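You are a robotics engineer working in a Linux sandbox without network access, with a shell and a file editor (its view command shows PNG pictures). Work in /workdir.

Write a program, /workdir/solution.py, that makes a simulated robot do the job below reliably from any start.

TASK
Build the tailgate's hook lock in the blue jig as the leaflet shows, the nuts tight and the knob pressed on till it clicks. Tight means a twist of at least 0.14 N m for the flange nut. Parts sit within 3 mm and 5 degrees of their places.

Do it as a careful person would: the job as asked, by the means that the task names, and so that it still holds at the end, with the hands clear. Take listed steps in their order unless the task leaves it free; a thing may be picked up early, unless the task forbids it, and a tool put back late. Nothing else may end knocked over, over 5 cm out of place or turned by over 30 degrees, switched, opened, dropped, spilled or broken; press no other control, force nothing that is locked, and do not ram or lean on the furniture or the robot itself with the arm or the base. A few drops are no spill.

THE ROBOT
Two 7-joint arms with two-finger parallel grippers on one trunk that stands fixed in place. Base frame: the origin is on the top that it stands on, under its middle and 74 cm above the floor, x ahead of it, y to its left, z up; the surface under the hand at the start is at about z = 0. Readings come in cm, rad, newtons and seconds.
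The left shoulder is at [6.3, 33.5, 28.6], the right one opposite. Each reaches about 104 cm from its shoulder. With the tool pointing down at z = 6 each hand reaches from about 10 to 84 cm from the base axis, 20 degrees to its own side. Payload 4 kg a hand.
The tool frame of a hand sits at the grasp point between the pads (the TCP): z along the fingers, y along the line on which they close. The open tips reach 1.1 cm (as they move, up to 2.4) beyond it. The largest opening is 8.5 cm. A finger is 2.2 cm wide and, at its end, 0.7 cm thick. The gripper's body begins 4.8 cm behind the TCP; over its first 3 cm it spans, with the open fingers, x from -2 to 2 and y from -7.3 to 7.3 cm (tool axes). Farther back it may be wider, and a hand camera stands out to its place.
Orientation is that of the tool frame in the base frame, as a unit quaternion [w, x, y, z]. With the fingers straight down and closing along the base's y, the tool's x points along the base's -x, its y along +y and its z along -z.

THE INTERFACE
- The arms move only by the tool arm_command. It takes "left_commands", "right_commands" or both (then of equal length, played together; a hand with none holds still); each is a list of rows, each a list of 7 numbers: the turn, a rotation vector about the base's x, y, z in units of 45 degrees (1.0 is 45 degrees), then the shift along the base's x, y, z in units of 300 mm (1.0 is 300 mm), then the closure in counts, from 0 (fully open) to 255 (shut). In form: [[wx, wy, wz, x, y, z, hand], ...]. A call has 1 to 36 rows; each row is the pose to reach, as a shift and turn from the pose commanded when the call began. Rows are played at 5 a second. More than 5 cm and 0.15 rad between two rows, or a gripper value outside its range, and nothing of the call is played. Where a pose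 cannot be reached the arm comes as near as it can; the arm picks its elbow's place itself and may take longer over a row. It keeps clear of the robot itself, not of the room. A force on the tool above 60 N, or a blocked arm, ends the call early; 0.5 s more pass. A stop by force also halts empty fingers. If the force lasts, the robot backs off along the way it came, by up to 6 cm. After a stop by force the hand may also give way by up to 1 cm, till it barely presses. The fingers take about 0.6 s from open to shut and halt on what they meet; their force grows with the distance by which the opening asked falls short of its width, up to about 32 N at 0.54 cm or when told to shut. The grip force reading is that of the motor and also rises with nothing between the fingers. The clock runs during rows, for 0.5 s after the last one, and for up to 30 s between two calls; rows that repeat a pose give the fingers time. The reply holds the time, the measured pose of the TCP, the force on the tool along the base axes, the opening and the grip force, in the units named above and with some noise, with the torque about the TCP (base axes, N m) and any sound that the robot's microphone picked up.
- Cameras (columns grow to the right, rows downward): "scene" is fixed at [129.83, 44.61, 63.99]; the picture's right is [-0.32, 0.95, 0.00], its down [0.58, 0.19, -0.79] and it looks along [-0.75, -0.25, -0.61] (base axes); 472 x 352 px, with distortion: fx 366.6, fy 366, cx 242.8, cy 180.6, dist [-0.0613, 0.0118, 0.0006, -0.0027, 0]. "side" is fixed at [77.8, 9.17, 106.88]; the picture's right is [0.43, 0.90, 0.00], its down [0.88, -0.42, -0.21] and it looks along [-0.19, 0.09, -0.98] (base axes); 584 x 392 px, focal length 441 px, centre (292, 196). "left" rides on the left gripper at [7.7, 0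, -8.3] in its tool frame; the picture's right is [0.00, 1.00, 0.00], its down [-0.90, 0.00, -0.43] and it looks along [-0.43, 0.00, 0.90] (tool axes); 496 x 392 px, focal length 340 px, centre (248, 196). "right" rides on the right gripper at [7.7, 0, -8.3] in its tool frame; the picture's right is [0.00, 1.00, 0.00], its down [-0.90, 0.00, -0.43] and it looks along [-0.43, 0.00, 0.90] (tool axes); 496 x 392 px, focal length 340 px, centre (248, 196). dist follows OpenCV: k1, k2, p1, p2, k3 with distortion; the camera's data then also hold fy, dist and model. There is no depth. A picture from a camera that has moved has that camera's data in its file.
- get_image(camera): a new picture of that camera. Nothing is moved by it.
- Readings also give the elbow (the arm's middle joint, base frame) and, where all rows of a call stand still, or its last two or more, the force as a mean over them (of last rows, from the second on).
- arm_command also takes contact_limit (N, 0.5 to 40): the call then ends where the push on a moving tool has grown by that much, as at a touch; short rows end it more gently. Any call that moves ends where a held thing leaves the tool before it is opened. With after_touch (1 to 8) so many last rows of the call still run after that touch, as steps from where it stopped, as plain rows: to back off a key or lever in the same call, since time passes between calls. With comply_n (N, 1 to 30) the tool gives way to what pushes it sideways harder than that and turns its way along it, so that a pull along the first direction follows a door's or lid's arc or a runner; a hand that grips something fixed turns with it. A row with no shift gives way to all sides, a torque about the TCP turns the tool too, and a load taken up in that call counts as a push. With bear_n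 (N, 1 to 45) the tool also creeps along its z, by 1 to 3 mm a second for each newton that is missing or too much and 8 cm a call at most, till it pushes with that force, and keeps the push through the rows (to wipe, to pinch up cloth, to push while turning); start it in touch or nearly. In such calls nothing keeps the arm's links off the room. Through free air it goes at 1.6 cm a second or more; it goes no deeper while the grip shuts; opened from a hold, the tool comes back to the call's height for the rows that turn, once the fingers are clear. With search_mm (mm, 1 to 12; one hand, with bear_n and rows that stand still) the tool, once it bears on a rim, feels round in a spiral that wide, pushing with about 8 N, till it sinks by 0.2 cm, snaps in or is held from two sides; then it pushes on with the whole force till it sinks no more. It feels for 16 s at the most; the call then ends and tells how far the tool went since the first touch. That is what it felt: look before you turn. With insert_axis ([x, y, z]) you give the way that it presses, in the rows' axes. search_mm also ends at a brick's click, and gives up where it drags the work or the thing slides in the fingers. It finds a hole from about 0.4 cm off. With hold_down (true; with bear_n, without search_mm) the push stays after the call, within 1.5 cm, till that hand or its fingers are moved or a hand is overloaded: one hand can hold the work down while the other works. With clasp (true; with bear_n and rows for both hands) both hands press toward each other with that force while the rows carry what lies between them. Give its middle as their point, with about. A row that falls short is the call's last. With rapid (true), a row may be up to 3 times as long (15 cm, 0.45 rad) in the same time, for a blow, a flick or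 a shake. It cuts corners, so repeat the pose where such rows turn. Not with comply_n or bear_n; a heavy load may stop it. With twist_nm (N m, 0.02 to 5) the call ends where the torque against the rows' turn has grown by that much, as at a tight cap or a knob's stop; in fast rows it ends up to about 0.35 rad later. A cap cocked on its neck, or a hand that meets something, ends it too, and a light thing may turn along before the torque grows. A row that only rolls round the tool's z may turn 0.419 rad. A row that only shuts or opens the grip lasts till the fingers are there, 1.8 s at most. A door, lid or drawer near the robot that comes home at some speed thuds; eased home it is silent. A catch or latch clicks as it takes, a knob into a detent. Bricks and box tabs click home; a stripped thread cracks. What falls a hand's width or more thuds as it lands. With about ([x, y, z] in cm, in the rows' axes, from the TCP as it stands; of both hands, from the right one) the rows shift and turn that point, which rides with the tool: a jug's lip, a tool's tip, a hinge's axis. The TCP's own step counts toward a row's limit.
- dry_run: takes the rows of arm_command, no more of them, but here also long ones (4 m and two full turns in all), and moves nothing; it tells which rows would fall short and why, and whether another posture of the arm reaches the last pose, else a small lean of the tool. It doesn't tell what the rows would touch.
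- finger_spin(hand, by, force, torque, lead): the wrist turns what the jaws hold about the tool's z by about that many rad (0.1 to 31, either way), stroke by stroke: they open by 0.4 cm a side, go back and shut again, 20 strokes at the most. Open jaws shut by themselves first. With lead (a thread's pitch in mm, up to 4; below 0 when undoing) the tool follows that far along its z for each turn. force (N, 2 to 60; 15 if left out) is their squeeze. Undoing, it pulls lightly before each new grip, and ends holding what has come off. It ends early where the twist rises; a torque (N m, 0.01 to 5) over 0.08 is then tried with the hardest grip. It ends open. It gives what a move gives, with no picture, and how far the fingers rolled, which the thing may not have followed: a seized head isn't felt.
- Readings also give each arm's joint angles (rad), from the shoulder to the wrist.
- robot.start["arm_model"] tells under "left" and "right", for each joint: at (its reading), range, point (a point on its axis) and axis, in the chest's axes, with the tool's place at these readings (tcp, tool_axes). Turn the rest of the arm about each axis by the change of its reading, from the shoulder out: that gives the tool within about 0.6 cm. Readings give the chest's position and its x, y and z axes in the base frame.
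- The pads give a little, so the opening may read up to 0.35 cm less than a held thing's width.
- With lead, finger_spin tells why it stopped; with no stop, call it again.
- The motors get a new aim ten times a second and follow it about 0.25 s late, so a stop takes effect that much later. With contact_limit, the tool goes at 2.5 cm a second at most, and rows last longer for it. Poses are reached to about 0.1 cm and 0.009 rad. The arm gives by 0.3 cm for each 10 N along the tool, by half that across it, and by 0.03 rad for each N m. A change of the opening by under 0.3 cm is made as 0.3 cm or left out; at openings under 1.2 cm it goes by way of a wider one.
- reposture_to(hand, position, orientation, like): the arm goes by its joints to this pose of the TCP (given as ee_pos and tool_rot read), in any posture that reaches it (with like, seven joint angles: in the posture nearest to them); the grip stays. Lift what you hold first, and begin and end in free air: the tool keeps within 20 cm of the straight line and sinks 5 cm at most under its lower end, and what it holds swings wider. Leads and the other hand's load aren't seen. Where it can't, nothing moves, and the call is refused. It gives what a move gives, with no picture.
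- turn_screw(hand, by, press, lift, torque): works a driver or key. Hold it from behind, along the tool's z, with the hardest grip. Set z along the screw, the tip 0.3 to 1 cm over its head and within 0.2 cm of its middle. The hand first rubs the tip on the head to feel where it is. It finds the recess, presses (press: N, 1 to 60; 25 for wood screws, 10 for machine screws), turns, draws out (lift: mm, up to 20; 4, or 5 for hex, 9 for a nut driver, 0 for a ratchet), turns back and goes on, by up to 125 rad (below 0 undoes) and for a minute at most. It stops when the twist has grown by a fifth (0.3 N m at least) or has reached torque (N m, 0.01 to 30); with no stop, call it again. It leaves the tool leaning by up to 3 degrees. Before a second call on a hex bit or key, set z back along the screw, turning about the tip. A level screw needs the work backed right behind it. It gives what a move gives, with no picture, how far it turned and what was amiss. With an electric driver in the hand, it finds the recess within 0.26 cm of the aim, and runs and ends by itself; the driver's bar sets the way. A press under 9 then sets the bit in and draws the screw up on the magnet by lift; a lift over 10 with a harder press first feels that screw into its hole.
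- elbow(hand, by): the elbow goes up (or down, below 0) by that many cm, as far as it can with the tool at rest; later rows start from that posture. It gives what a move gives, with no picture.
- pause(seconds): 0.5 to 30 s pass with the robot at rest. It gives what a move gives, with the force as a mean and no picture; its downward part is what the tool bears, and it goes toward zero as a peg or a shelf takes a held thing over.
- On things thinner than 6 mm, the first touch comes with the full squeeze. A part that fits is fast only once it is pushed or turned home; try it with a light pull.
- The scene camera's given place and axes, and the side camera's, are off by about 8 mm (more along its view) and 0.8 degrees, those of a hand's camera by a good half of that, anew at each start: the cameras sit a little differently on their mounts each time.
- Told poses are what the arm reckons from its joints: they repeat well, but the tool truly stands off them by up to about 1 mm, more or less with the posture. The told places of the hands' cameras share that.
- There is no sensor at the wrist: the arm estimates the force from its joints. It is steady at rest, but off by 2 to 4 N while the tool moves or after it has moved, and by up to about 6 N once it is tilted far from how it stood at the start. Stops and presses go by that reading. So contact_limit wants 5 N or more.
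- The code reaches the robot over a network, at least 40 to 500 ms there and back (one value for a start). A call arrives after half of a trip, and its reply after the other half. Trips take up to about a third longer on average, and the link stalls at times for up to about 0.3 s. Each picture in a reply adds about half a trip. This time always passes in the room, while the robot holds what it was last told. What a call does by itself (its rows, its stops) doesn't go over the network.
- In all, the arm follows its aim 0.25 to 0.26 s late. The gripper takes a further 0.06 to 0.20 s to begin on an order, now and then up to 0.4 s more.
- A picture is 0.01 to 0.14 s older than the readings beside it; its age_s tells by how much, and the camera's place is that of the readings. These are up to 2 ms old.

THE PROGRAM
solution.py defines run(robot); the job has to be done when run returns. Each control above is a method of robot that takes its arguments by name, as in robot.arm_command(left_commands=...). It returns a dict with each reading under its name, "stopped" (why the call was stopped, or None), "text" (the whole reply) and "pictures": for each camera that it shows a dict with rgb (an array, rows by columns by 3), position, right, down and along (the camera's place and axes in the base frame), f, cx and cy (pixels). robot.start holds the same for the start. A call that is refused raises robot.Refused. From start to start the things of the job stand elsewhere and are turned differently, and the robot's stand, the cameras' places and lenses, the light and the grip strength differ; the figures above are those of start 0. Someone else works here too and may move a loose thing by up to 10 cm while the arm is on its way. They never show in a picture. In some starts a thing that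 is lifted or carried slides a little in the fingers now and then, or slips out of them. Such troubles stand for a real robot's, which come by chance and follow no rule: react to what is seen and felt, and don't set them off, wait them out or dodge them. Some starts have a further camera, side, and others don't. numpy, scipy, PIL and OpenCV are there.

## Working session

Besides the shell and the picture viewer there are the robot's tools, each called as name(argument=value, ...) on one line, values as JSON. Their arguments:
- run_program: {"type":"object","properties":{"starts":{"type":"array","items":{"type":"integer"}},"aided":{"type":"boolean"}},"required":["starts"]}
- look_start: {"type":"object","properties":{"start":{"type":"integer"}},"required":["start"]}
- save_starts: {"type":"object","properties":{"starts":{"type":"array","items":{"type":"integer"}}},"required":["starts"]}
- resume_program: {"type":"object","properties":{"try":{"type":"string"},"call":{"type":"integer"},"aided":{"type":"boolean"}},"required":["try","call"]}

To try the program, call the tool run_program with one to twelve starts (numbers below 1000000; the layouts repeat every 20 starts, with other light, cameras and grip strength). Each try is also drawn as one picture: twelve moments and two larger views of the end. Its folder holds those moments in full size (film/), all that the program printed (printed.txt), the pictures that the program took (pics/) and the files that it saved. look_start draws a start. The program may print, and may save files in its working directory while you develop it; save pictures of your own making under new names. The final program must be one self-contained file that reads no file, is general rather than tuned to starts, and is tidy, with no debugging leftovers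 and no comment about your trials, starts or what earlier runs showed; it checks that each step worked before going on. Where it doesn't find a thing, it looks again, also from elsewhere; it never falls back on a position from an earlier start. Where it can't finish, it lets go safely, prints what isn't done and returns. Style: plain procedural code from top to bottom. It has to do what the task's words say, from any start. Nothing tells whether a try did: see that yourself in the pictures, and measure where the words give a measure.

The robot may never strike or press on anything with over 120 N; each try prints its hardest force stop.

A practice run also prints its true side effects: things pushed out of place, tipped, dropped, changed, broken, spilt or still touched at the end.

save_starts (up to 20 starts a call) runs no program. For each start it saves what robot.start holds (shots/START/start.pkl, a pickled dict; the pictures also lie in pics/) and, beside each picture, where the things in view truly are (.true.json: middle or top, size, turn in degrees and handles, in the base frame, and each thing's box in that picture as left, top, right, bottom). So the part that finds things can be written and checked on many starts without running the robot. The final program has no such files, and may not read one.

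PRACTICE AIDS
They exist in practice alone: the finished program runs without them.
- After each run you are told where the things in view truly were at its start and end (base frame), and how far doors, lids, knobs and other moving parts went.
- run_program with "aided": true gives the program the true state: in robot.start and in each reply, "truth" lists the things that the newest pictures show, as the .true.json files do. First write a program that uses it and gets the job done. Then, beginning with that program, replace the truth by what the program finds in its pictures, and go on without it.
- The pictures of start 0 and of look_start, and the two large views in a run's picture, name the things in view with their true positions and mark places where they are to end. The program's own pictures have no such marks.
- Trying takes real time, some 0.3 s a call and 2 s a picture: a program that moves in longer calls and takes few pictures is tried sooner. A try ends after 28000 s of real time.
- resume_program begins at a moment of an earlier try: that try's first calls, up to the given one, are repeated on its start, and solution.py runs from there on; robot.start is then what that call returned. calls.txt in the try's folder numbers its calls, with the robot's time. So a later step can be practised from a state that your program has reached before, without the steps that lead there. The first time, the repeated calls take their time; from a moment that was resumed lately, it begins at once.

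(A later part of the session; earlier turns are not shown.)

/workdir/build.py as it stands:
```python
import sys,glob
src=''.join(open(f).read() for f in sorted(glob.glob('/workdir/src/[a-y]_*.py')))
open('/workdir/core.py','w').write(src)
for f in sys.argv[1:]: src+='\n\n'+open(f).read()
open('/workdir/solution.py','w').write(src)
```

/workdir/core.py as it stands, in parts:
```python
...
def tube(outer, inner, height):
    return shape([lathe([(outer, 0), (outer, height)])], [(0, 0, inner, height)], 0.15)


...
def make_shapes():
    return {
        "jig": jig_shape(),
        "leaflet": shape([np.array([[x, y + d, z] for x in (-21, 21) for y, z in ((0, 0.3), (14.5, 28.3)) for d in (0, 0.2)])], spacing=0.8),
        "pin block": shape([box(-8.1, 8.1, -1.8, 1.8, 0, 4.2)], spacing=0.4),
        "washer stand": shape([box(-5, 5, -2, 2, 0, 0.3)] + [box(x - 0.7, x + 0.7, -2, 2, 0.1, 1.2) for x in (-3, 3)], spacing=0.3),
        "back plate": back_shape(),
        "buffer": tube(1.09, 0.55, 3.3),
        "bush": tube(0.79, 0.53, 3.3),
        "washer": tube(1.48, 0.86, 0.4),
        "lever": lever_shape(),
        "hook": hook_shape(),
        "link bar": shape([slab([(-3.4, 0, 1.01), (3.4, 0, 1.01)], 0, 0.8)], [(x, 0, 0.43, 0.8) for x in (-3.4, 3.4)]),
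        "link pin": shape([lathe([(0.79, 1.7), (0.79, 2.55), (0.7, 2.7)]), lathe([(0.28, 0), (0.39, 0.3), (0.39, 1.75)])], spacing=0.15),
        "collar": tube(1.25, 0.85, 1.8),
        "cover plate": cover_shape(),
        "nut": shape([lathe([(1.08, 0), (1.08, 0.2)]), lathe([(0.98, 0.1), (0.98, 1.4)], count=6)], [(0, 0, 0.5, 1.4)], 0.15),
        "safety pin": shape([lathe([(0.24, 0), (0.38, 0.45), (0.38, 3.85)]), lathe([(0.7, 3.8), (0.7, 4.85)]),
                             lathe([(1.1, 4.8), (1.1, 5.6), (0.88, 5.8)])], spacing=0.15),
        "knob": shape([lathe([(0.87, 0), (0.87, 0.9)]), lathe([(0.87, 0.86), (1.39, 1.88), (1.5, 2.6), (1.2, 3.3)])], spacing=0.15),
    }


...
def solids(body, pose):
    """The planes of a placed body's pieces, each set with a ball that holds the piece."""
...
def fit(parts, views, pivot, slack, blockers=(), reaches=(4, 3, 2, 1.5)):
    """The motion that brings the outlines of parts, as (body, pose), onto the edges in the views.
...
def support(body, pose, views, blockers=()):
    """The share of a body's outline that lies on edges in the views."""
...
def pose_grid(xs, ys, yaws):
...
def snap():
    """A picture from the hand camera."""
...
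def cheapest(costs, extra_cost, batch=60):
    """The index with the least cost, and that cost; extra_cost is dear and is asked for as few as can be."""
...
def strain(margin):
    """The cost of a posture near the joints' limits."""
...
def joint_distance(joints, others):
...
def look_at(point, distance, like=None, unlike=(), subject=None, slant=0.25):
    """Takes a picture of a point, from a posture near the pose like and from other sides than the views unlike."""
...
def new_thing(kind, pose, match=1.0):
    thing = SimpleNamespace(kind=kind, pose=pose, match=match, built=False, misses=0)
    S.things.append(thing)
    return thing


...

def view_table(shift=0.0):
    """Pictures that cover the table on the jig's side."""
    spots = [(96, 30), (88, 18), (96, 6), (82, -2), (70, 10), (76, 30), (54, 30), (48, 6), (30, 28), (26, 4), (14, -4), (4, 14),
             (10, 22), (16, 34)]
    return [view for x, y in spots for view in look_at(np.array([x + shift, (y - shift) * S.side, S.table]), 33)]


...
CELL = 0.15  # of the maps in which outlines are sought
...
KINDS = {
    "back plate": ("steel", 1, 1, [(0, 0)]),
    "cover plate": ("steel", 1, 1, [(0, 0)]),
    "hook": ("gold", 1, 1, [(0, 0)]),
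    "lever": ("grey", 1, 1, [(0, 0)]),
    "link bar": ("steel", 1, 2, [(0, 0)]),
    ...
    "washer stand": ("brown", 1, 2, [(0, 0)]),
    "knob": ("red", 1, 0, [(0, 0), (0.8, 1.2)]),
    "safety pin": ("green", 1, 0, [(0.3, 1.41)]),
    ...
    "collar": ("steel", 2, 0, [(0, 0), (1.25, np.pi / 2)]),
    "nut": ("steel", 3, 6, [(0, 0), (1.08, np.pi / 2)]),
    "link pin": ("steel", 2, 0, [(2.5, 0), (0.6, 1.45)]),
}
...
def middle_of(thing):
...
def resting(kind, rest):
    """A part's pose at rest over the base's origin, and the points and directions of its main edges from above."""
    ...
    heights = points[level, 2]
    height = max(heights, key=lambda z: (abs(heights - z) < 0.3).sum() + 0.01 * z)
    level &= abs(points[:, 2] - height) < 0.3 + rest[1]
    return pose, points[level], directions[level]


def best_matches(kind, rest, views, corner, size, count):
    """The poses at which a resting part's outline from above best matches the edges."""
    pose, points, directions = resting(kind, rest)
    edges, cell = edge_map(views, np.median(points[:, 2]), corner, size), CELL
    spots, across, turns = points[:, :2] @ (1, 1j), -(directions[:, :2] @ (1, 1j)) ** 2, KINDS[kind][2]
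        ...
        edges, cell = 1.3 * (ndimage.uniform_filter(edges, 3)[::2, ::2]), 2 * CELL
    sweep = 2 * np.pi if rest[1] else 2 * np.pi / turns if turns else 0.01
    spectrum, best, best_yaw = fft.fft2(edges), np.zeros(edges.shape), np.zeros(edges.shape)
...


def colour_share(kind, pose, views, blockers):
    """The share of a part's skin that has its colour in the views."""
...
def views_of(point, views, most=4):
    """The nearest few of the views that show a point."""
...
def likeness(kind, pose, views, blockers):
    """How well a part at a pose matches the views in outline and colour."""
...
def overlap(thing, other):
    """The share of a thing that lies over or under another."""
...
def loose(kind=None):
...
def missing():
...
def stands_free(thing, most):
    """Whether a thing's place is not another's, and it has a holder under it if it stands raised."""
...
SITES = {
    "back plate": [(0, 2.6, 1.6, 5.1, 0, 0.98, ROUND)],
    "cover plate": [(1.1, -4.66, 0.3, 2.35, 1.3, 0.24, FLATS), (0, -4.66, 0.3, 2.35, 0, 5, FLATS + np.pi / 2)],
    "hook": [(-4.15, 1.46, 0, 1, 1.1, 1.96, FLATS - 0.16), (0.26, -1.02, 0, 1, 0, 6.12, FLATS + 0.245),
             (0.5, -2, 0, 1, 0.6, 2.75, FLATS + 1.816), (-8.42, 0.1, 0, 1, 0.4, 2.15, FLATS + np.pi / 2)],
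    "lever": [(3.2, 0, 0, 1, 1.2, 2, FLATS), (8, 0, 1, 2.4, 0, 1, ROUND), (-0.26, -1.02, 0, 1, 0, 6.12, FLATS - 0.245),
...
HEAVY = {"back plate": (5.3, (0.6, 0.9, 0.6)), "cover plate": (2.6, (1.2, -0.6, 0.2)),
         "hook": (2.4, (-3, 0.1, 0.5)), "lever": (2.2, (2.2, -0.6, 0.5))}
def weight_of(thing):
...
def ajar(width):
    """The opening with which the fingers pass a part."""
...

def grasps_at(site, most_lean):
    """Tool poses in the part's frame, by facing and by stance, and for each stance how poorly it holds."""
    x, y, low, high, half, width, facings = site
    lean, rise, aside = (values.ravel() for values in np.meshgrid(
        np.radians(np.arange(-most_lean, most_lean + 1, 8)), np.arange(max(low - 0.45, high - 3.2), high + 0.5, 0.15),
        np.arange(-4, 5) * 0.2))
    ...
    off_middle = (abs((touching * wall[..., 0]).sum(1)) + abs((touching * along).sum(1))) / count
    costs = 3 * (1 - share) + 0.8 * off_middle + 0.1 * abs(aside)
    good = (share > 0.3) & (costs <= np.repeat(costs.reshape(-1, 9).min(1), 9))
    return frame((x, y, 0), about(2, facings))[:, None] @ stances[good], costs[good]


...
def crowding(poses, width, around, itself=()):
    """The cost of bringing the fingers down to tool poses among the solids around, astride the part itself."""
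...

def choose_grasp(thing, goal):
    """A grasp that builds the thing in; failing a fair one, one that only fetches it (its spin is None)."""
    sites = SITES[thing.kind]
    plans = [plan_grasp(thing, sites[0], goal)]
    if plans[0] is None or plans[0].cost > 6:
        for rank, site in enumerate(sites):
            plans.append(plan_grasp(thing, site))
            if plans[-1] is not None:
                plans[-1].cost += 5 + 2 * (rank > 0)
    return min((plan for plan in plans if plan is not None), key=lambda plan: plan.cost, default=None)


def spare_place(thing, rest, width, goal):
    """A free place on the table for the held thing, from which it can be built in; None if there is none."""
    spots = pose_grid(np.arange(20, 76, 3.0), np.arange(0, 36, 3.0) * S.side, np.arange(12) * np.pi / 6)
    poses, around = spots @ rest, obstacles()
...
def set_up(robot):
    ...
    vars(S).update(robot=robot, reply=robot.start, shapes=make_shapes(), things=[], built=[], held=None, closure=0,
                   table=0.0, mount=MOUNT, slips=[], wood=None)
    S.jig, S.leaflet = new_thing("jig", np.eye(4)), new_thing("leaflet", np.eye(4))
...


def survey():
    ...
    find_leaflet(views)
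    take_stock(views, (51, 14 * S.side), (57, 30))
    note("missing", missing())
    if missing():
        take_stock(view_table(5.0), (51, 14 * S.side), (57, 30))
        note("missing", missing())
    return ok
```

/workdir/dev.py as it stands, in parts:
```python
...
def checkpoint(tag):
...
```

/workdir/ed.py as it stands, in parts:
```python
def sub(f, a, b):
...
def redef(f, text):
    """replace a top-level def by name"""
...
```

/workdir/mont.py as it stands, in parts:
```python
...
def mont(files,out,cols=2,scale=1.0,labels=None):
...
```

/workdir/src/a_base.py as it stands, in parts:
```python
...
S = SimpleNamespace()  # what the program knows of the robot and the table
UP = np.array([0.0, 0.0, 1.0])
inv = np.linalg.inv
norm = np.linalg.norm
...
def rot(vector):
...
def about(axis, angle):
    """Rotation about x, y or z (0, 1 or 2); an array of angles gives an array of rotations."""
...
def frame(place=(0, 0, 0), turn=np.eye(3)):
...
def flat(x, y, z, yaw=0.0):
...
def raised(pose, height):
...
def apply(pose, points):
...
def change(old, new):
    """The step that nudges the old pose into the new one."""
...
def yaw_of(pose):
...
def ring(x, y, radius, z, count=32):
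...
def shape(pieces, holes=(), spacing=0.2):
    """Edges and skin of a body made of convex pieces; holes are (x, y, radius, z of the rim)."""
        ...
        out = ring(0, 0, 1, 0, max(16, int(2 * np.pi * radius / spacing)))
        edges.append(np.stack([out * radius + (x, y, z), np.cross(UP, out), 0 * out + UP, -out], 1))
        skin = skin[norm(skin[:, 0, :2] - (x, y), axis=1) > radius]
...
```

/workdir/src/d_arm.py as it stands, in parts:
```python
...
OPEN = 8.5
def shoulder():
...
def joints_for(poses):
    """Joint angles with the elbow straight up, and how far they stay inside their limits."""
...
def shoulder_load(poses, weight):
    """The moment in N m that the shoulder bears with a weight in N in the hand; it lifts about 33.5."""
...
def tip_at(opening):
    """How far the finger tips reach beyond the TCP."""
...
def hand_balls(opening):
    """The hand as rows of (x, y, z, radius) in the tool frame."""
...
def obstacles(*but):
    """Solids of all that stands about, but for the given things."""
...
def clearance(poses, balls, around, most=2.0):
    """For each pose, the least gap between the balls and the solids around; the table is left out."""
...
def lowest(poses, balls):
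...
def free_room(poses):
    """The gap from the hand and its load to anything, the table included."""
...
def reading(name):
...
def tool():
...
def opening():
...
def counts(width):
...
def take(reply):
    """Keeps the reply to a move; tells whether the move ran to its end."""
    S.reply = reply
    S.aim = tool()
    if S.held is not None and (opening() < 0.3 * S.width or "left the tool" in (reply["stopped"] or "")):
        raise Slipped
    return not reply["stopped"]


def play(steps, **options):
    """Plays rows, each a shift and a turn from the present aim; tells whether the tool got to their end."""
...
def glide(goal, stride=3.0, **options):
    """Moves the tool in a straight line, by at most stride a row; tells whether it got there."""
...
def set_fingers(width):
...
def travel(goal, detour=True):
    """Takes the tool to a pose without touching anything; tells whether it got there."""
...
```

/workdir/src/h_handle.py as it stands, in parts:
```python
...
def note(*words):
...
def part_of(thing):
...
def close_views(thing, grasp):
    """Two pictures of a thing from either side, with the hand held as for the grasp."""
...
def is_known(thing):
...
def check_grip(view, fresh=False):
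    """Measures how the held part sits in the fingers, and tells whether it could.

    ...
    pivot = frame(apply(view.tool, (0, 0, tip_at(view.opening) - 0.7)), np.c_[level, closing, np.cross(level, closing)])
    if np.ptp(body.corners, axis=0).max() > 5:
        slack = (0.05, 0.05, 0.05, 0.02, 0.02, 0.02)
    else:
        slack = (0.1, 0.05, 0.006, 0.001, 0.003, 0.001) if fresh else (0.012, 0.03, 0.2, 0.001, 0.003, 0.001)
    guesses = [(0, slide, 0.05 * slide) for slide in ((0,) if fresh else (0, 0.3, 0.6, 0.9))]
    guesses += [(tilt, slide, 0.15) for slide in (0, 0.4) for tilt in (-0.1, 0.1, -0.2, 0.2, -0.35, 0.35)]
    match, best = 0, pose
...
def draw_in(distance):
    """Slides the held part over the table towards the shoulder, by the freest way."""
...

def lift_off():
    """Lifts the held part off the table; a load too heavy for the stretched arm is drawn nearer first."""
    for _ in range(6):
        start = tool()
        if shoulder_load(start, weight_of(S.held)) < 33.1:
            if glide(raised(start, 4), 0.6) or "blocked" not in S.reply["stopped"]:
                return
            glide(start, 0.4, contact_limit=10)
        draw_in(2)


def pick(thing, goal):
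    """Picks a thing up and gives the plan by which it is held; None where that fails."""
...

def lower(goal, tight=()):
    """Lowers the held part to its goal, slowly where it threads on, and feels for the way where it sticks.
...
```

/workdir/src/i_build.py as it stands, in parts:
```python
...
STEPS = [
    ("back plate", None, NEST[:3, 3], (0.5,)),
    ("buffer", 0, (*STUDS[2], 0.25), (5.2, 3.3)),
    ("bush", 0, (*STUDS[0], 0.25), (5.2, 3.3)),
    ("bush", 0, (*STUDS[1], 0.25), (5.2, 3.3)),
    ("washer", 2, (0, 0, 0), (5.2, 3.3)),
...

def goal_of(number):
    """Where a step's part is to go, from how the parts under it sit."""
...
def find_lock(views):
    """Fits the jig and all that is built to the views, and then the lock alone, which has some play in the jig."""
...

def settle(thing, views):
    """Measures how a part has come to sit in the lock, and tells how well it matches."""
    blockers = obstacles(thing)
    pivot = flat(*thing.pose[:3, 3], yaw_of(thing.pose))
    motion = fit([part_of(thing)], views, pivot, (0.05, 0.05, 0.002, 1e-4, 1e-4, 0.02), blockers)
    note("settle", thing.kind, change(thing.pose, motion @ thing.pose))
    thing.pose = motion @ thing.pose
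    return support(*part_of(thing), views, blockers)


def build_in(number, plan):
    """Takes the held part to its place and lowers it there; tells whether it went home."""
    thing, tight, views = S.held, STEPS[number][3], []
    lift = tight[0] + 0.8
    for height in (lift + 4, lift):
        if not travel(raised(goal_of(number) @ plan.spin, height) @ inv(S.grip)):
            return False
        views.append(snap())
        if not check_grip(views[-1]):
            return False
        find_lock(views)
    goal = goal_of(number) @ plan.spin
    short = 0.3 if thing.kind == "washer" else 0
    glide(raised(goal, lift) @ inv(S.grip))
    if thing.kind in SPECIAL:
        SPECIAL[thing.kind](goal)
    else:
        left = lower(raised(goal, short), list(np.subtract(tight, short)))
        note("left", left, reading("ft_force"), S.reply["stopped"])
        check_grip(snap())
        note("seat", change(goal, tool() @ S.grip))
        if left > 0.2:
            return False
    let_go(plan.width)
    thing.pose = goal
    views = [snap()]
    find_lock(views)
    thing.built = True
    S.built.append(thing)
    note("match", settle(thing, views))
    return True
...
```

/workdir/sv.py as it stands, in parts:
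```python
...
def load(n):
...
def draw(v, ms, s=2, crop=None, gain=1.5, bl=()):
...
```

```bash
cd /workdir && cp -r src src_021 && cat > e.py <<'E'
exec(open('ed.py').read())
sub('h', '''    if np.ptp(body.corners, axis=0).max() > 5:
        slack = (0.05, 0.05, 0.05, 0.02, 0.02, 0.02)
    else:
        slack = (0.1, 0.05, 0.006, 0.001, 0.003, 0.001) if fresh else (0.012, 0.03, 0.2, 0.001, 0.003, 0.001)
''', '''    long = np.ptp(body.corners, axis=0).max() > 5
    slack = ((0.05, 0.05, 0.05, 0.02, 0.02, 0.02) if long else
             (0.1, 0.05, 0.006, 0.001, 0.003, 0.001) if fresh else (0.012, 0.03, 0.2, 0.001, 0.003, 0.001))
''')
sub('h', '''    guesses += [(tilt, slide, 0.15) for slide in (0, 0.4) for tilt in (-0.1, 0.1, -0.2, 0.2, -0.35, 0.35)]''',
'''    guesses += [(tilt, slide, 0.08 if long else 0.3) for slide in (0, 0.4) for tilt in (-0.1, 0.1, -0.2, 0.2, -0.35, 0.35)]''')
# shapes: a rim at the foot faces down
sub('a', '''        edges.append(np.stack([out * radius + (x, y, z), np.cross(UP, out), 0 * out + UP, -out], 1))''',
'''        edges.append(np.stack([out * radius + (x, y, z), np.cross(UP, out), 0 * out + (UP if z else -UP), -out], 1))''')
sub('b', "[(0, 0, inner, height)], 0.15)", "[(0, 0, inner, height), (0, 0, inner, 0)], 0.15)")
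sub('b', "[(0, 0, 0.5, 1.4)], 0.15)", "[(0, 0, 0.5, 1.4), (0, 0, 0.5, 0)], 0.15)")
sub('e', '''match=match, built=False, misses=0)''', '''match=match, built=False, failed=[])''')
sub('f', '''[(0, 0), (0.8, 1.2)]''', '''[(0, 0), (0.95, 1.35), (3.3, np.pi)]''')
sub('f', '''[(0, 0), (1.08, np.pi / 2)]''', '''[(0, 0), (1.08, 1.72), (1.4, np.pi)]''')
sub('f', '''[(2.5, 0), (0.6, 1.45)]''', '''[(2.5, 0), (0.79, np.pi / 2), (2.7, np.pi)]''')
sub('f', '''< 0.3 + rest[1]''', '''< 0.3 + 1.5 * np.sin(rest[1])''')
sub('f', '''    sweep = 2 * np.pi if rest[1] else''', '''    sweep = 2 * np.pi if 0 < rest[1] < np.pi else''')
redef('f', '''
def refit(thing, views, blockers, sink=0.02, fallen=False):
    """Fits a loose thing to the views, and tells how well it then matches. A fallen one may lean on something."""
    body, middle, axis = S.shapes[thing.kind], frame(middle_of(thing)), thing.pose[:3, 2]
    level, free = abs(axis[2]) > 0.999, (0.5, 0.5, 0.3, 0.1, 0.1, 0.2)
    if level:
        starts = [(thing.pose, (0.5, 0.5, 0.3 if fallen else sink, 1e-4, 1e-4, 0.2), 0)]
        leans = [frame(0.3 * UP, rot(0.25 * way)) for way in ring(0, 0, 1, 0, 6) if fallen]
    else:
        starts = [(thing.pose, free, 0)]
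        leans = [frame(along * axis + 0.5 * UP, rot(tilt * np.cross(UP, axis)))
                 for tilt in (-0.2, 0.2) for along in (-0.5, 0, 0.5)]
    starts += [(middle @ lean @ inv(middle) @ thing.pose, free, 0.1 * level) for lean in leans]
    thing.match = -1
    for start, slack, doubt in starts:
        if thing.match + doubt < 0.9:
            pose = fit([(body, start)], views, middle, slack, blockers) @ start
            match = likeness(thing.kind, pose, views, blockers) - doubt
            if match > thing.match:
                thing.pose, thing.match = pose, match
    return thing.match
''')
redef('f', '''
def take_stock(views, middle, reach):
    """Adds to the known things what stands in the usual way within reach (in x and y) of a point, large ones first."""
    for kinds in (list(KINDS)[:7], list(KINDS)[7:]):
        blockers, found = obstacles(), []
        for kind in kinds:
            _, count, _, rests = KINDS[kind]
            if sum(thing.kind == kind and thing.built for thing in S.things) == count:
                continue
            for pose in best_matches(kind, rests[0], views, middle, reach, count + 5):
                thing = SimpleNamespace(kind=kind, pose=pose)
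                showing = views_of(middle_of(thing), views)
                if showing and colour_share(kind, pose, showing, blockers) > 0.15 and stands_free(thing, 0.75):
                    refit(thing, showing, blockers)
                    found.append(thing)
        for thing in sorted(found, key=lambda thing: -thing.match):
            if thing.match > 0.68 and stands_free(thing, 0.6):
                new_thing(thing.kind, thing.pose, thing.match)


def rests_on_something(thing, slack):
    """Whether a thing touches the table or another thing, and does not lie inside any."""
    skin = S.shapes[thing.kind].skin[:, 0]
    points = apply(thing.pose, skin[::max(1, len(skin) // 150)])
    gaps = np.minimum(clearance(frame(points), np.zeros((1, 4)), obstacles()), points[:, 2] - S.table)
    return gaps.min() < slack and (gaps < -slack).mean() < 0.08


def fallen_ones(kind, views, middle, reach):
    """Whatever may be a part that has fallen, in any way and on anything, the best match first."""
    poses = [pose for height, tilt in KINDS[kind][3] for level in (0, 1.1, 2.3, 3.5, 4.8)
             for pose in best_matches(kind, (height + level, tilt), views, middle, reach, 4 if level else 7)]
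    number = len(S.built)
    if kind == STEPS[number][0]:
        poses += [raised(goal_of(number), height) for height in (0, 1, *STEPS[number][3])]
    blockers, found = obstacles(), []
    for pose in poses:
        thing = SimpleNamespace(kind=kind, pose=pose)
        showing = views_of(middle_of(thing), views)
        if showing and colour_share(kind, pose, showing, blockers) > 0.15 and rests_on_something(thing, 0.6):
            refit(thing, showing, blockers, fallen=True)
            if rests_on_something(thing, 0.3):
                found.append(thing)
    return sorted(found, key=lambda thing: -thing.match)


def view_round(point, distance, count):
    views = []
    for _ in range(count):
        views += look_at(point, distance, unlike=views, slant=0.45)
    return views


def search(kind, views, middle, reach):
    """Seeks a missing part in views, and looks closer at what may be it; tells whether it was found."""
    take_stock(views, middle, reach)
    seen = []
    for thing in fallen_ones(kind, views, middle, reach) if kind in missing() else []:
        spot, size = middle_of(thing), norm(np.ptp(S.shapes[kind].corners, axis=0))
        if thing.match > 0.3 and len(seen) < 4 and all(norm(spot - other) > 3 for other in seen):
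            seen.append(spot)
            found = fallen_ones(kind, view_round(spot, 17 + size / 2, 3), spot, (4 + size, 4 + size))
            note("closer", kind, thing.match, spot, [(round(t.match, 2), t.pose[:3, 3], t.pose[:3, 2]) for t in found[:3]])
            if found and found[0].match > 0.6:
                new_thing(kind, found[0].pose, found[0].match)
                break
    return kind not in missing()


def forget(thing):
    """Strikes a thing off the known ones, to be sought round its last place."""
    S.things = [other for other in S.things if other is not thing]
    S.lost.append((thing.kind, middle_of(thing)))


def search_lost():
    """Looks for what has gone from its place, round that place first."""
    while S.lost:
        kind, spot = S.lost.pop()
        if kind in missing():
            set_fingers(OPEN)
            spot = np.array([*spot[:2], S.table])
            search(kind, view_round(spot, 30, 3), spot, (24, 24))


def search_table(kind):
    """Looks for a part all over the table, and again from other places; tells whether it was found."""
    set_fingers(OPEN)
    return any(search(kind, view_table(shift), *table_side()) for shift in (5, -3, 1))
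''')
sub('f', '''def best_matches(kind, rest, views, corner, size, count):
    """The poses at which a resting part's outline from above best matches the edges."""
    pose, points, directions = resting(kind, rest)
''', '''def best_matches(kind, rest, views, middle, reach, count):
    """The poses within reach of a point at which a resting part's outline from above best matches the edges."""
    pose, points, directions = resting(kind, rest)
    corner, size = np.subtract(middle[:2], reach), tuple(2 * fft.next_fast_len(int(r / CELL)) for r in reach)
''')
sub('e', '''def view_table(shift=0.0):''', '''def table_side():
    """The middle of the table's working side, and its reach in x and y."""
    return (51, 12 * S.side), (57, 32)


def view_table(shift=0.0):''')

# ---- grasps
sub('g', '''def grasps_at(site, most_lean):
    """Tool poses in the part's frame, by facing and by stance, and for each stance how poorly it holds."""
    x, y, low, high, half, width, facings = site
''', '''def grasps_at(site, upright):
    """Tool poses in the part's frame, by facing and by stance, and for each stance how poorly it holds."""
    x, y, low, high, half, width, facings = site
    most_lean, lowest_tip = (64, low - 0.45) if upright else (176, low - 1.2)
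''')
sub('g', "np.arange(max(low - 0.45, high - 3.2), high + 0.5, 0.15)", "np.arange(max(lowest_tip, high - 3.2), high + (0.5 if upright else 1.2), 0.15)")
sub('g', '''    good = (share > 0.3) & (costs <= np.repeat(costs.reshape(-1, 9).min(1), 9))''',
'''    good = (share > 0.3) & ((costs <= np.repeat(costs.reshape(-1, 9).min(1), 9)) | (not upright))''')
sub('g', '''    costs = 3 * (1 - share) + 0.8 * off_middle + 0.1 * abs(aside)''',
'''    shallow = np.maximum(0, 0.6 - (touching * (tip - wall[..., 2])).max(1))
    costs = 3 * (1 - share) + 0.8 * off_middle + 0.1 * abs(aside) + 3 * shallow''')
redef('g', '''
def reach_cost(poses, width, lifts=(0, 5)):
    """The cost of working at tool poses, from the tool's slant, the table, and the joints' limits at some lifts."""
    margin = np.min([joints_for(raised(poses, lift))[1] for lift in lifts], 0) if lifts else 1
    tips = lowest(poses.reshape(-1, 4, 4), hand_balls(ajar(width))[:50] * (1, 1, 1, 1)).reshape(poses.shape[:-2])
    slant, camera_low = abs(1 + poses[..., 2, 2]) ** 0.5, np.minimum(poses[..., 2, 0], 0)
    return np.where(tips > S.table + 0.12, strain(margin) + 1.5 * slant + 2 * camera_low ** 2, np.inf)
''')
sub('g', '''    tips = lowest(poses.reshape(-1, 4, 4), hand_balls(ajar(width))[:50] * (1, 1, 1, 1)).reshape(poses.shape[:-2])
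''', '''    tips = (poses[..., 2, 3] + tip_at(width) * poses[..., 2, 2] - 1.1 * abs(poses[..., 2, 0])
            - (width / 2 + 0.7) * abs(poses[..., 2, 1]))
''')
redef('g', '''
def plan_grasp(thing, site, goal, final):
    """The best way to hold a thing at a site, both where it lies and at a goal; None if there is none.

    Of a goal that is not final, only the height and the tilt count. The plan's spin turns a round part at its goal.
    """
    around, itself, width = obstacles(thing), solids(S.shapes[thing.kind], thing.pose), site[5]
    holds, poor = grasps_at(site, thing.pose[2, 2] > 0.9 and goal[2, 2] > 0.9)
    picks, places = thing.pose @ holds, goal @ holds
    later = reach_cost(places, width, (0, 5, 9)) if final else 0.3 * reach_cost(places, width, ())
    if final and thing.kind == "nut":
        later[places[..., 2, 2] > -0.999] = np.inf  # it is spun about the tool's axis
    any_way_round = KINDS[thing.kind][2] != 1
    hoped, known = np.broadcast_to(later.min(0), later.shape) if any_way_round else later, {}

    def placing(facing, stance):
        facings = tuple(range(len(holds))) if any_way_round else (facing,)
        if (facings, stance) not in known:
            total = later[facings, stance] + crowding(places[facings, stance], width, around if final else ())
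            known[facings, stance] = total.min(), facings[np.argmin(total)]
        return known[facings, stance]

    def crowds(group):
        facing, stance = np.unravel_index(group, later.shape)
        costs = crowding(picks[facing, stance], width, around, itself)
        for k in np.flatnonzero(np.isfinite(costs)):
            costs[k] += placing(facing[k], stance[k])[0] - hoped[facing[k], stance[k]]
        return costs

    costs = poor + reach_cost(picks, width) + hoped + 1.5 * np.maximum(0, shoulder_load(picks, weight_of(thing)) - 32.3)
    if thing.kind in HEAVY:  # it pivots between the pads if its weight hangs to their side
        weight, centre = HEAVY[thing.kind]
        costs += 0.2 * weight * abs(np.cross(np.subtract(centre, (*site[:2], 0)), holds[..., :3, 1])[..., 2])
    for failed in thing.failed:
        costs += 4 * np.maximum(0, 1 - norm(picks[..., :3, :3] - failed[:3, :3], axis=(-2, -1)))
    best, cost = cheapest(costs.ravel(), crowds, 80)
    if best is None:
        return None
    facing, stance = np.unravel_index(best, later.shape)
    spin = holds[placing(facing, stance)[1], stance] @ inv(holds[facing, stance])
    return SimpleNamespace(hold=holds[facing, stance], width=width, cost=cost, spin=spin, final=final, goal=goal @ spin)
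''')
redef('g', '''
def choose_grasp(thing, goal):
    """A grasp that builds the thing in; failing a fair one, one that only fetches it or sets it up."""
    sites = SITES[thing.kind]
    plans = [plan_grasp(thing, sites[0], goal, True)]
    if plans[0] is None or plans[0].cost > 6:
        for order, rest in enumerate(table_rests(thing.kind)):
            for rank, site in enumerate(sites):
                plans.append(plan_grasp(thing, site, rest, False))
                if plans[-1] is not None:
                    plans[-1].cost += 5 + 2 * (rank > 0) + 8 * order
            if any(plans[1:]):
                break
    return min((plan for plan in plans if plan is not None), key=lambda plan: plan.cost, default=None)
''')
sub('g', '''def choose_grasp(thing, goal):''', '''def table_rests(kind):
    """The poses in which a part may be set down on the table, the better one first."""
    return [frame((0, 0, S.table + height), about(1, tilt)) for height, tilt in KINDS[kind][3]
            if tilt < np.pi and (tilt or not height)]


def choose_grasp(thing, goal):''')
redef('g', '''
def spare_place(rest, goal):
    """A free place on the table for the held thing, best one from which it can be built in; None if there is none."""
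    thing, around = S.held, obstacles()
    spots = pose_grid(np.arange(20, 76, 3.0), np.arange(0, 36, 3.0) * S.side, np.arange(12) * np.pi / 6)
    poses = spots @ raised(rest, -S.table)
    tools, radius = poses @ inv(S.grip), norm((spots[:, :3, 3] - shoulder())[:, :2], axis=1)
    rim = S.shapes[thing.kind].edges[::5, 0]
    joints, margin = joints_for(tools)
    costs = (strain(np.minimum(margin, joints_for(raised(tools, 5))[1]))
             + 0.01 * norm(tools[:, :3, 3] - tool()[:3, 3], axis=1)
             + 0.3 * joint_distance(joints, reading("joint angles")) + 0.1 * np.maximum(0, abs(radius - 48) - 8)
             + 0.3 * np.maximum(0, abs(apply(poses, rim)[..., 1]).max(1) - 33))
    for spot in S.shunned:
        costs[norm(poses[:, :2, 3] - spot[:2], axis=1) < 6] += 5

    def crowds(group):
        gap = clearance(poses[group], np.c_[rim, 0 * rim[:, 0]], around, 3.5)
        return np.where(gap > 1, 3.5 - gap, np.inf) + crowding(raised(tools[group], 0.15), S.width, around)

    options = []
    for _ in range(12):
        best, cost = cheapest(costs, crowds)
        if best is None or sum(option < 50 for option, _ in options) == 4:
            break
        near = norm(poses[:, :3, 3] - poses[best, :3, 3], axis=1) < 7
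        costs[near & (spots[:, :2, 0] @ spots[best, :2, 0] > 0)] += 0.5
        costs[best] = np.inf
        plan = plan_grasp(SimpleNamespace(kind=thing.kind, pose=poses[best], failed=[]), SITES[thing.kind][0], goal, True)
        options.append((cost + (plan.cost if plan else 50), best))
    return poses[min(options)[1]] if options else None
''')

# ---- handling
redef('h', '''
def review(views, middle, target):
    """Brings the known things round a point up to date: some may have been moved."""
    for thing in loose():
        showing = views_of(middle_of(thing), views)
        if norm(middle_of(thing) - middle) < 14 and (len(showing) > 1 or (showing and thing is target)):
            match = refit(thing, showing, obstacles(thing), 0.1 if len(showing) > 1 else 0.01)
            note("review", thing.kind, match, thing.pose[:3, 3], thing is target)
            if match < 0.5:
                forget(thing)
    take_stock(views, middle, (18, 18) if S.lost else (12, 12))
''')
redef('h', '''
def let_go():
    """Opens the fingers, and draws them up and off the part."""
    thing, S.held = S.held, None
    thing.pose = tool() @ S.grip
    set_fingers(ajar(S.width))
    glide(over(thing, tool(), 1.2), 1.5)
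''')
sub('h', '''def let_go():''', '''def over(thing, pose, gap):
    """A tool pose raised till the finger tips are a gap over a thing, or have left it well behind."""
    top = apply(thing.pose, S.shapes[thing.kind].corners)[:, 2].max()
    return raised(pose, np.clip(top + gap - lowest(pose[None], hand_balls(opening())[:50])[0], 1.5, 5))


def let_go():''')
redef('h', '''
def lift_off():
    """Lifts the held part clear; a load too heavy for the stretched arm is drawn nearer first."""
    for _ in range(6):
        start = tool()
        if shoulder_load(start, weight_of(S.held)) < 33.1:
            height = next((up for up in (4, 5, 6, 7) if free_room(raised(start, up)[None])[0] > 0.5), 4)
            if glide(raised(start, height), 0.6) or "blocked" not in (S.reply["stopped"] or ""):
                return
            glide(start, 0.4, contact_limit=10)
        draw_in(2)
''')
redef('h', '''
def close_on(thing, plan):
    """Brings the open fingers down on a thing and shuts them; tells whether they hold it."""
    grasp = thing.pose @ plan.hold
    above = over(thing, grasp, 0.8)
    if not travel(above):
        return False
    still = support(*part_of(thing), [snap()], obstacles(thing))
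    note("still", still)
    if still < 0.3:
        return False
    if glide(grasp, 0.4, contact_limit=9) and norm(change(tool(), grasp)[:3]) < 0.25:
        S.grip = inv(tool()) @ thing.pose
        S.grip[1, 3] = inv(plan.hold)[1, 3]
        set_fingers(0)
        if max(0.4 * plan.width, plan.width - 0.5) < opening() < plan.width + 0.3:
            return True
        set_fingers(ajar(plan.width))
    glide(above, 1.5)
    return False


def pick(thing, goal):
    """Picks a thing up and gives the plan by which it is held; None where that fails."""
    plan = choose_grasp(thing, goal)
    before = thing.pose
    if plan is None:
        review(view_round(middle_of(thing), 22, 2), middle_of(thing), thing)
    else:
        set_fingers(ajar(plan.width))
        review(close_views(thing, thing.pose @ plan.hold), middle_of(thing), thing)
    if S.lost or not is_known(thing):
        return None
    step, itself = change(before, thing.pose), solids(*part_of(thing))
    if (plan is None or norm(step[:3]) > 0.5 or norm(step[3:]) > 0.15
            or np.isinf(crowding((thing.pose @ plan.hold)[None], plan.width, obstacles(thing), itself)[0])):
        plan = choose_grasp(thing, goal)
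    if plan is None:
        thing.failed.append(np.zeros((4, 4)))
        return None
    set_fingers(ajar(plan.width))
    note("plan", thing.kind, plan.cost, plan.final, (thing.pose @ plan.hold)[:3, 3], np.degrees(np.arcsin((thing.pose @ plan.hold)[2, 0])))
    if not close_on(thing, plan):
        thing.failed.append(thing.pose @ plan.hold)
        return None
    S.held, S.width = thing, plan.width
    check_grip(snap(), True)
    lift_off()
    check_grip(snap())
    return plan
''') if False else None
s = open('src/h_handle.py').read()
i, j = s.index('def pick('), s.index('def lower(')
s = s[:i] + '''def close_on(thing, plan):
    """Brings the open fingers down on a thing and shuts them; tells whether they hold it."""
    grasp = thing.pose @ plan.hold
    above = over(thing, grasp, 0.8)
    if not travel(above):
        return False
    still = support(*part_of(thing), [snap()], obstacles(thing))
    note("still", still)
    if still < 0.3:
        return False
    if glide(grasp, 0.4, contact_limit=9) and norm(change(tool(), grasp)[:3]) < 0.25:
        S.grip = inv(tool()) @ thing.pose
        S.grip[1, 3] = inv(plan.hold)[1, 3]
        set_fingers(0)
        if max(0.4 * plan.width, plan.width - 0.5) < opening() < plan.width + 0.3:
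            return True
        set_fingers(ajar(plan.width))
    glide(above, 1.5)
    return False


def pick(thing, goal):
    """Picks a thing up and gives the plan by which it is held; None where that fails."""
    plan, before = choose_grasp(thing, goal), thing.pose
    if plan is None:
        review(view_round(middle_of(thing), 22, 2), middle_of(thing), thing)
    else:
        set_fingers(ajar(plan.width))
        review(close_views(thing, thing.pose @ plan.hold), middle_of(thing), thing)
    if not is_known(thing):
        return None
    step, itself = change(before, thing.pose), solids(*part_of(thing))
    if (plan is None or norm(step[:3]) > 0.5 or norm(step[3:]) > 0.15
            or np.isinf(crowding((thing.pose @ plan.hold)[None], plan.width, obstacles(thing), itself)[0])):
        plan = choose_grasp(thing, goal)
    if plan is None:
        thing.failed.append(np.zeros((4, 4)))
        return None
    set_fingers(ajar(plan.width))
    note("plan", thing.kind, plan.cost, plan.final, (thing.pose @ plan.hold)[:3, 3], np.degrees(np.arcsin((thing.pose @ plan.hold)[2, 0])))
    if not close_on(thing, plan):
        thing.failed.append(thing.pose @ plan.hold)
        return None
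    S.held, S.width = thing, plan.width
    check_grip(snap(), True)
    lift_off()
    check_grip(snap())
    return plan


''' + s[j:]
open('src/h_handle.py', 'w').write(s)
redef('h', '''
def lower(goal, tight=(), spiral=2):
    """Lowers the held part to its goal, slowly at the tight heights, and feels for the way where it sticks."""
    for _ in range(len(tight) + 2):
        heights, down = [], height_over(goal)
        while down > -0.05:
            down = max(-0.05, down - (0.08 if any(-0.3 < down - level < 0.5 for level in (*tight, 0)) else 0.3))
            heights.append(down)
        for first in range(0, len(heights), 36):
            steps = [change(S.aim, raised(goal, down) @ inv(S.grip)) for down in heights[first:first + 36]]
            if not play(steps, contact_limit=6):
                break
        stuck = height_over(goal)
        if stuck < 0.2 or not tight:
            return
        note("stuck", stuck)
        play(np.zeros((2, 6)), bear_n=9, search_mm=spiral, insert_axis=[0, 0, -1])
        if not 0.2 < height_over(goal) < stuck - 0.25:
            return
        goal = frame((*(tool() @ S.grip)[:2, 3], goal[2, 3]), goal[:3, :3])
''')
sub('h', '''def lower(goal''', '''def height_over(goal):
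    return (tool() @ S.grip)[2, 3] - goal[2, 3]


def lower(goal''')
redef('h', '''
def set_down(rest, goal):
    """Puts the held part on a free spot of the table, at rest as given; tells whether it could."""
    for _ in range(4):
        place = spare_place(rest, goal)
        if place is None:
            return False
        if travel(raised(place, 3) @ inv(S.grip)):
            measured = check_grip(snap())
            glide(raised(place, 2.5) @ inv(S.grip))
            lower(place)
            note("down", height_over(place), place[:3, 3])
            if height_over(place) < 0.45 or not measured:
                S.held.failed = []
                let_go()
                return True
            glide(raised(tool(), 3))
        S.shunned.append(place[:3, 3])
    return False
''')

s = open('src/i_build.py').read()
s = s[:s.index('def settle(')] + '''def settle(thing, views):
    """Measures how a part has come to sit in the lock; tells whether it is there."""
    blockers, pivot = obstacles(thing), flat(*thing.pose[:3, 3], yaw_of(thing.pose))
    starts = [thing.pose @ flat(0, 0, 0, yaw) for yaw in (np.arange(5) * np.pi / 15 if thing.kind == "nut" else [0])]
    fits = [fit([(S.shapes[thing.kind], start)], views, pivot, (0.05, 0.05, 0.002, 1e-4, 1e-4, 0.02), blockers) @ start
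            for start in starts]
    matches = [support(S.shapes[thing.kind], pose, views, blockers) for pose in fits]
    note("settle", thing.kind, max(matches), change(thing.pose, fits[np.argmax(matches)]))
    thing.pose = fits[np.argmax(matches)]
    return max(matches) > 0.3


def line_up(number, plan):
    """Brings the held part just over its place, and measures both; gives its goal, or None."""
    lift, views = STEPS[number][3][0] + 0.8, []
    for height in (lift + 4, lift):
        if not travel(raised(goal_of(number) @ plan.spin, height) @ inv(S.grip)):
            return None
        views.append(snap())
        if not check_grip(views[-1]):
            return None
        find_lock(views)
    goal = goal_of(number) @ plan.spin
    askew = norm(change(inv(plan.hold), S.grip)[3:]) > 0.1
    if askew and np.isinf(crowding((raised(goal, SHORT.get(S.held.kind, 0)) @ inv(S.grip))[None], S.width, obstacles())[0]):
        return None
    return goal if glide(raised(goal, lift) @ inv(S.grip)) else None


def run_down_nut(goal):
    """Spins the held nut from the start of its thread till it is tight; tells whether it went all the way."""
    thing, S.held, rolled = S.held, None, 0
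    start = frame((*tool()[:2, 3], goal[2, 3] + SHORT["nut"] + NUT_GRIP), tool()[:3, :3])
    for _ in range(6):
        level = start[2, 3] - min(rolled * PITCH / (2 * np.pi), SHORT["nut"])
        if tool()[2, 3] > level + 0.25:
            set_fingers(ajar(S.width))
            glide(frame((*start[:2, 3], level), tool()[:3, :3]), 0.1, contact_limit=6)
        take(S.robot.finger_spin(hand=S.hand, by=25, lead=10 * PITCH, torque=TIGHT))
        S.closure = counts(opening())
        rolled += S.reply["fingers rolled"]
        if S.reply["stopped"]:
            break
    note("rolled", rolled, S.reply["stopped"])
    tight = "torque asked" in (S.reply["stopped"] or "") and rolled * PITCH / (2 * np.pi) > SHORT["nut"] - 0.35
    thing.pose = goal
    glide(over(thing, tool(), 1.2), 1.5)
    return tight


def press_on_knob(goal):
    """Presses the held knob on, harder each time, till it clicks; tells whether it did."""
    for force in (12, 18, 24, 30):
        if not S.clicked:
            play(np.zeros((6, 6)), bear_n=force, insert_axis=[0, 0, -1])
            note("pressed", force, height_over(goal), S.clicked)
    glide(raised(tool(), 0.03 * reading("ft_force")[2]), 0.1)
    return S.clicked


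def build_in(number, plan):
    """Takes the held part to its place and fits it there; tells whether it went home."""
    thing, short = S.held, SHORT.get(S.held.kind, 0)
    for spiral in (2, 3, 4):
        goal = line_up(number, plan)
        if goal is None:
            return False
        above, S.clicked = tool(), False
        lower(raised(goal, short), list(np.subtract(STEPS[number][3], short)), spiral)
        check_grip(snap())
        note("seat", change(raised(goal, short), tool() @ S.grip), reading("ft_force"))
        if height_over(goal) < short + 0.3 and (thing.kind != "knob" or press_on_knob(goal)):
            break
        glide(above, 0.3, contact_limit=15)
    else:
        return False
    if thing.kind == "nut":
        done = run_down_nut(goal)
    else:
        let_go()
        thing.pose, done = goal, True
    views = [snap()]
    find_lock(views)
    if not (settle(thing, views) and done):
        forget(thing)
        return False
    return True


def is_home(thing, goal):
    """Whether a loose part has fallen right into its place."""
    if thing.kind in ("nut", "knob") or norm(thing.pose[:3, 3] - goal[:3, 3]) > 0.25:
        return False
    return thing.pose[2, 2] > 0.998 and (KINDS[thing.kind][2] == 0 or abs(thing.pose[:2, 0] @ goal[:2, 1]) < 0.04)


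def bother(thing):
    """How much trouble a loose part promises; one that lies on the jig has to go first."""
    away = abs(norm((thing.pose[:3, 3] - shoulder())[:2]) - 48) / 50
    return len(thing.failed) + (thing.match < 0.8) + away - 3 * (overlap(thing, S.jig) > 0.3)


def try_step(number):
    """Makes one try at a step; gives the part if it is then built in."""
    kind, goal = STEPS[number][0], goal_of(number)
    thing = min(loose(kind), key=bother)
    if is_home(thing, goal):
        return thing
    goal = raised(goal, 0.3 * (kind == "washer"))
    plan = pick(thing, goal)
    if plan is not None and plan.final and build_in(number, plan):
        return thing
    if S.held is not None:
        set_down(table_rests(kind)[0] @ plan.spin if plan.final else plan.goal, goal)
    return None


def do_step(number):
    """Tries a step till its part is built in, and looks for parts that go astray; tells whether that worked."""
    kind = STEPS[number][0]
    for _ in range(12):
        search_lost()
        if not loose(kind) and not search_table(kind):
            return False
        try:
            thing = try_step(number)
        except Slipped:
            note("SLIPPED", S.held.kind, (tool() @ S.grip)[:3, 3])
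            thing, S.held.pose = None, tool() @ S.grip
            forget(S.held)
            S.held = None
            glide(raised(tool(), max(0, S.table + 14 - tool()[2, 3])))
        if thing is not None:
            thing.built = True
            S.built.append(thing)
            return True
        if S.held is not None:
            return False
    return False
'''
s = s.replace('''def goal_of(''', '''# How far over their places some parts are let go, spun or pressed.
SHORT = {"washer": 0.3, "nut": 0.95, "knob": 0.5}
PITCH, TIGHT = 0.15, 0.25  # of the nuts' thread, and their twist in N m
NUT_GRIP = 2.75  # the TCP's height over a nut's foot


def goal_of(''', 1).replace(']\n\n\n# How far', ']\n\n# How far')
open('src/i_build.py', 'w').write(s)
sub('d', '''    S.aim = tool()
    if S.held''', '''    S.aim = tool()
    S.clicked |= "click" in reply["text"]
    if S.held''')
sub('r', "slips=[], wood=None)", "slips=[], wood=None, lost=[], shunned=[], clicked=False)")
sub('r', '''    take_stock(views, (51, 14 * S.side), (57, 30))
    note("missing", missing())
    if missing():
        take_stock(view_table(5.0), (51, 14 * S.side), (57, 30))
        note("missing", missing())
''', '''    take_stock(views, *table_side())
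    note("missing", missing())
    for kind in missing():
        search(kind, views, *table_side()) or search_table(kind)
    note("missing", missing())
''')
E
python e.py && cat > x_run.py <<'E'
def tru(word): return [(t['name'], t.get('centre')) for t in getattr(S.robot, 'truth', None) or [] if word in t['name']]
def run(robot):
    set_up(Spy(robot)); print(survey(), len(loose()))
    try:
        for number in range(len(S.built), 19):
            checkpoint(f'step {number} {STEPS[number][0]}')
            if not do_step(number): print('failed', number); break
    except Exception: traceback.print_exc(); log(traceback.format_exc())
    checkpoint('end'); print(len(S.built), S.reply['t'], time.process_time())
    if S.held is None: travel(S.home)
E
python build.py && cat > t.py <<'E'
exec(open('sv.py').read())
import sys, os
def world(n):
    f = f'v/world{n}.pkl'
    V = load(n); S.lost=[]; S.shunned=[]
    for t in S.things: t.failed=[]
    if not os.path.exists(f):
        take_stock(V, *table_side()); pickle.dump([(t.kind, t.pose) for t in loose()], open(f, 'wb'))
    else:
        for k, p in pickle.load(open(f, 'rb')): new_thing(k, p)
    return V
def fake(T):
    S.reply = {f'{S.hand}_ee_pos': T[:3, 3], f'{S.hand}_tool_rot': np.roll(Rotation.from_matrix(T[:3, :3]).as_quat(), 1), f'{S.hand}_joint angles': joints_for(T)[0], f'{S.hand}_opening': 2}
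def stage(th, g, out):
    for k in range(4):
        t1 = time.time(); p = choose_grasp(th, g); m = middle_of(th)
        if p is None: out.append(f"NONE {th.kind}[{m[0]:.0f},{m[1]:.0f}]"); return
        if p.cost > 5 or not p.final or k:
            out.append(f"{'' if p.final else 'S:'}{th.kind if not k else '>'}[{m[0]:.0f},{m[1]:.0f}] c{p.cost:.1f} l{np.degrees(np.arcsin((th.pose @ p.hold)[2, 0])):.0f}" + (f" w{p.width}" if p.width != SITES[th.kind][0][5] else ''))
        if p.final: break
        S.held = th; S.width = p.width; S.grip = inv(p.hold); fake(raised(th.pose @ p.hold, 4))
        sp = spare_place(p.goal, g); S.held = None
        if sp is None: out[-1] += ' NOSPOT'; return
        th.pose = sp
        if time.time() - t1 > 15: out.append(f"slow {time.time() - t1:.0f}")
if __name__ == '__main__':
  for n in map(int, sys.argv[1:]):
    world(n); t0 = time.time(); out = []
    S.built = []
    for k, (kind, *_) in enumerate(STEPS):
        goal = goal_of(k); g = raised(goal, .3 if kind == 'washer' else 0)
        th = loose(kind)[0]; stage(th, g, out)
        th.pose = goal; th.built = True; S.built.append(th)
    print(n, f"{time.time() - t0:.0f}s", ' | '.join(out), flush=True)
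E
(timeout 550 python t.py 0 2 4 6 8 10 12 14 16 18 > o1.txt 2>&1 & timeout 550 python t.py 3 11 1 5 7 9 13 15 17 19 > o2.txt 2>&1; wait); cat o1.txt o2.txt
```

```text
0 18s S:hook[89,17] c9.1 l32 | >[73,8] c2.8 l-0
2 53s back plate[85,2] c5.0 l48 | S:lever[92,33] c9.3 l56 w1 | >[70,27] c1.1 l0 | S:collar[5,7] c20.8 l-48 | slow 24 | >[40,3] c3.3 l-26 | S:safety pin[27,18] c5.4 l-7 | >[38,3] c1.9 l-9
4 17s back plate[96,7] c8.8 l48 | S:lever[84,32] c8.3 l16 w1 | >[57,2] c0.9 l0 | S:hook[83,19] c7.8 l16 | >[53,3] c2.8 l-0 | S:nut[9,12] c6.1 l-16 | >[29,-0] c0.0 l0 | S:nut[11,24] c7.6 l-32 | >[32,3] c0.0 l0 | S:nut[11,19] c6.8 l-24 | >[29,0] c0.0 l-0
6 10s back plate[91,-2] c6.1 l48
8 33s S:nut[7,13] c7.2 l-24 | >[29,6] c0.0 l-0 | S:nut[27,23] c5.4 l-8 | >[59,27] c0.0 l0 | S:safety pin[20,-7] c5.1 l-1 | slow 16 | >[25,-2] c2.1 l-9
10 32s S:lever[90,26] c8.7 l24 w1 | >[55,0] c1.2 l-0 | S:nut[25,21] c5.5 l-8 | >[41,3] c0.0 l0 | S:safety pin[33,19] c5.3 l-3 | slow 15 | >[33,4] c2.1 l-9
12 9s hook[23,-28] c5.6 l-16
14 12s S:nut[24,26] c6.1 l-16 | >[35,3] c0.0 l-0
16 23s S:lever[6,-21] c10.5 l-32 w1 | >[33,-5] c0.9 l0 | S:nut[100,-17] c7.4 l56 | >[62,-30] c0.0 l0 | S:safety pin[88,-18] c6.2 l40 | >[62,-30] c1.9 l-25
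18 12s S:nut[6,26] c10.5 l-40 w1.95 | >[29,6] c0.0 l-0 | S:safety pin[1,9] c15.0 l40 | >[59,30] c2.1 l57
3 21s S:cover plate[81,-10] c9.8 l24 w5 | >[22,1] c0.1 l-0 | NONE safety pin[87,-29]
11 25s back plate[88,5] c5.0 l32 | S:lever[86,28] c8.7 l24 w1 | >[57,2] c0.9 l0 | S:hook[73,30] c6.0 l-0 | >[57,1] c2.8 l0 | safety pin[5,20] c5.5 l17
1 32s S:lever[18,-26] c9.2 l-24 w1 | >[43,-2] c0.9 l-0 | S:cover plate[77,-12] c5.7 l8 | >[25,1] c0.1 l0 | S:nut[92,-16] c7.0 l40 | >[62,-30] c0.0 l-0 | S:safety pin[93,-26] c6.2 l39 | >[62,-30] c1.9 l-25
5 16s S:lever[90,30] c8.9 l32 w1 | >[69,29] c1.2 l-0 | hook[77,23] c5.4 l16 | S:nut[20,21] c6.3 l-16 | >[32,3] c0.0 l-0 | S:nut[19,27] c7.0 l-24 | >[35,3] c0.0 l-0
7 12s back plate[90,3] c7.9 l48 | S:nut[6,13] c7.7 l-32 | >[32,3] c0.0 l-0 | S:nut[8,25] c8.1 l-40 | >[32,3] c0.0 l-0
9 26s back plate[89,14] c5.8 l48 | lever[94,32] c5.5 l32 | S:nut[0,23] c9.0 l-48 | >[23,0] c0.0 l-0 | S:safety pin[27,25] c5.7 l-17 | slow 15 | >[27,1] c2.1 l-9
13 15s S:hook[14,-22] c9.7 l-24 | >[30,-7] c2.9 l-0 | S:nut[88,-37] c8.4 l32 w1.95 | >[65,-30] c0.0 l-0
15 34s S:lever[91,24] c8.9 l32 w1 | >[64,27] c1.1 l0 | collar[9,1] c5.6 l40 | S:nut[19,19] c6.1 l-16 | >[29,0] c0.0 l0 | S:safety pin[31,28] c8.6 l5 | slow 19 | >[32,3] c2.2 l-17
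17 23s hook[24,-24] c5.2 l-16 | S:cover plate[80,5] c12.4 l40 w5 | >[21,1] c1.3 l16 | S:nut[92,-35] c6.8 l32 | >[62,-33] c0.0 l0
Traceback (most recent call last):
  File "/workdir/t.py", line 28, in <module>
    world(n); t0 = time.time(); out = []
    ~~~~~^^^
  File "/workdir/t.py", line 5, in world
    V = load(n); S.lost=[]; S.shunned=[]
  File "<string>", line 9, in load
IndexError: list index out of range
```

```bash
cd /workdir && cat > t3.py <<'E'
exec(open('t.py').read().split("if __name__")[0])
ims=[]
for n,kind,k in ((3,'safety pin',0),(2,'collar',None),(18,'safety pin',0)):
    V=world(n); th=loose(kind)[0] if k is not None else min(loose(kind),key=lambda t:t.pose[0,3]); print(th.pose, [(t.kind,t.pose[:2,3].round(0).tolist()) for t in S.things if norm(t.pose[:2,3]-th.pose[:2,3])<14])
    W=views_of(middle_of(th),V); ims+= [draw(v,[(kind,th.pose)],2,(middle_of(th),110),1.3) for v in W[:2]]
mont(ims,'v/a.png',3,1)
E
python t3.py
```

```text
[[  0.15    0.379   0.913  84.762]
 [ -0.08    0.925  -0.371 -27.582]
 [ -0.985  -0.018   0.169   0.25 ]
 [  0.      0.      0.      1.   ]] [('pin block', [78.0, -33.0]), ('knob', [88.0, -22.0]), ('nut', [73.0, -27.0]), ('safety pin', [85.0, -28.0]), ('link pin', [72.0, -33.0]), ('link pin', [78.0, -33.0])]
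[[ 1.     0.019  0.     4.895]
 [-0.019  1.     0.     6.862]
 [-0.    -0.     1.     0.035]
 [ 0.     0.     0.     1.   ]] [('collar', [5.0, 7.0]), ('bush', [12.0, 4.0]), ('knob', [12.0, 18.0])]
[[-0.182 -0.344 -0.921  3.783]
 [ 0.058 -0.939  0.339  8.386]
 [-0.982  0.008  0.191  0.019]
 [ 0.     0.     0.     1.   ]] [('collar', [10.0, 10.0]), ('safety pin', [4.0, 8.0])]
```

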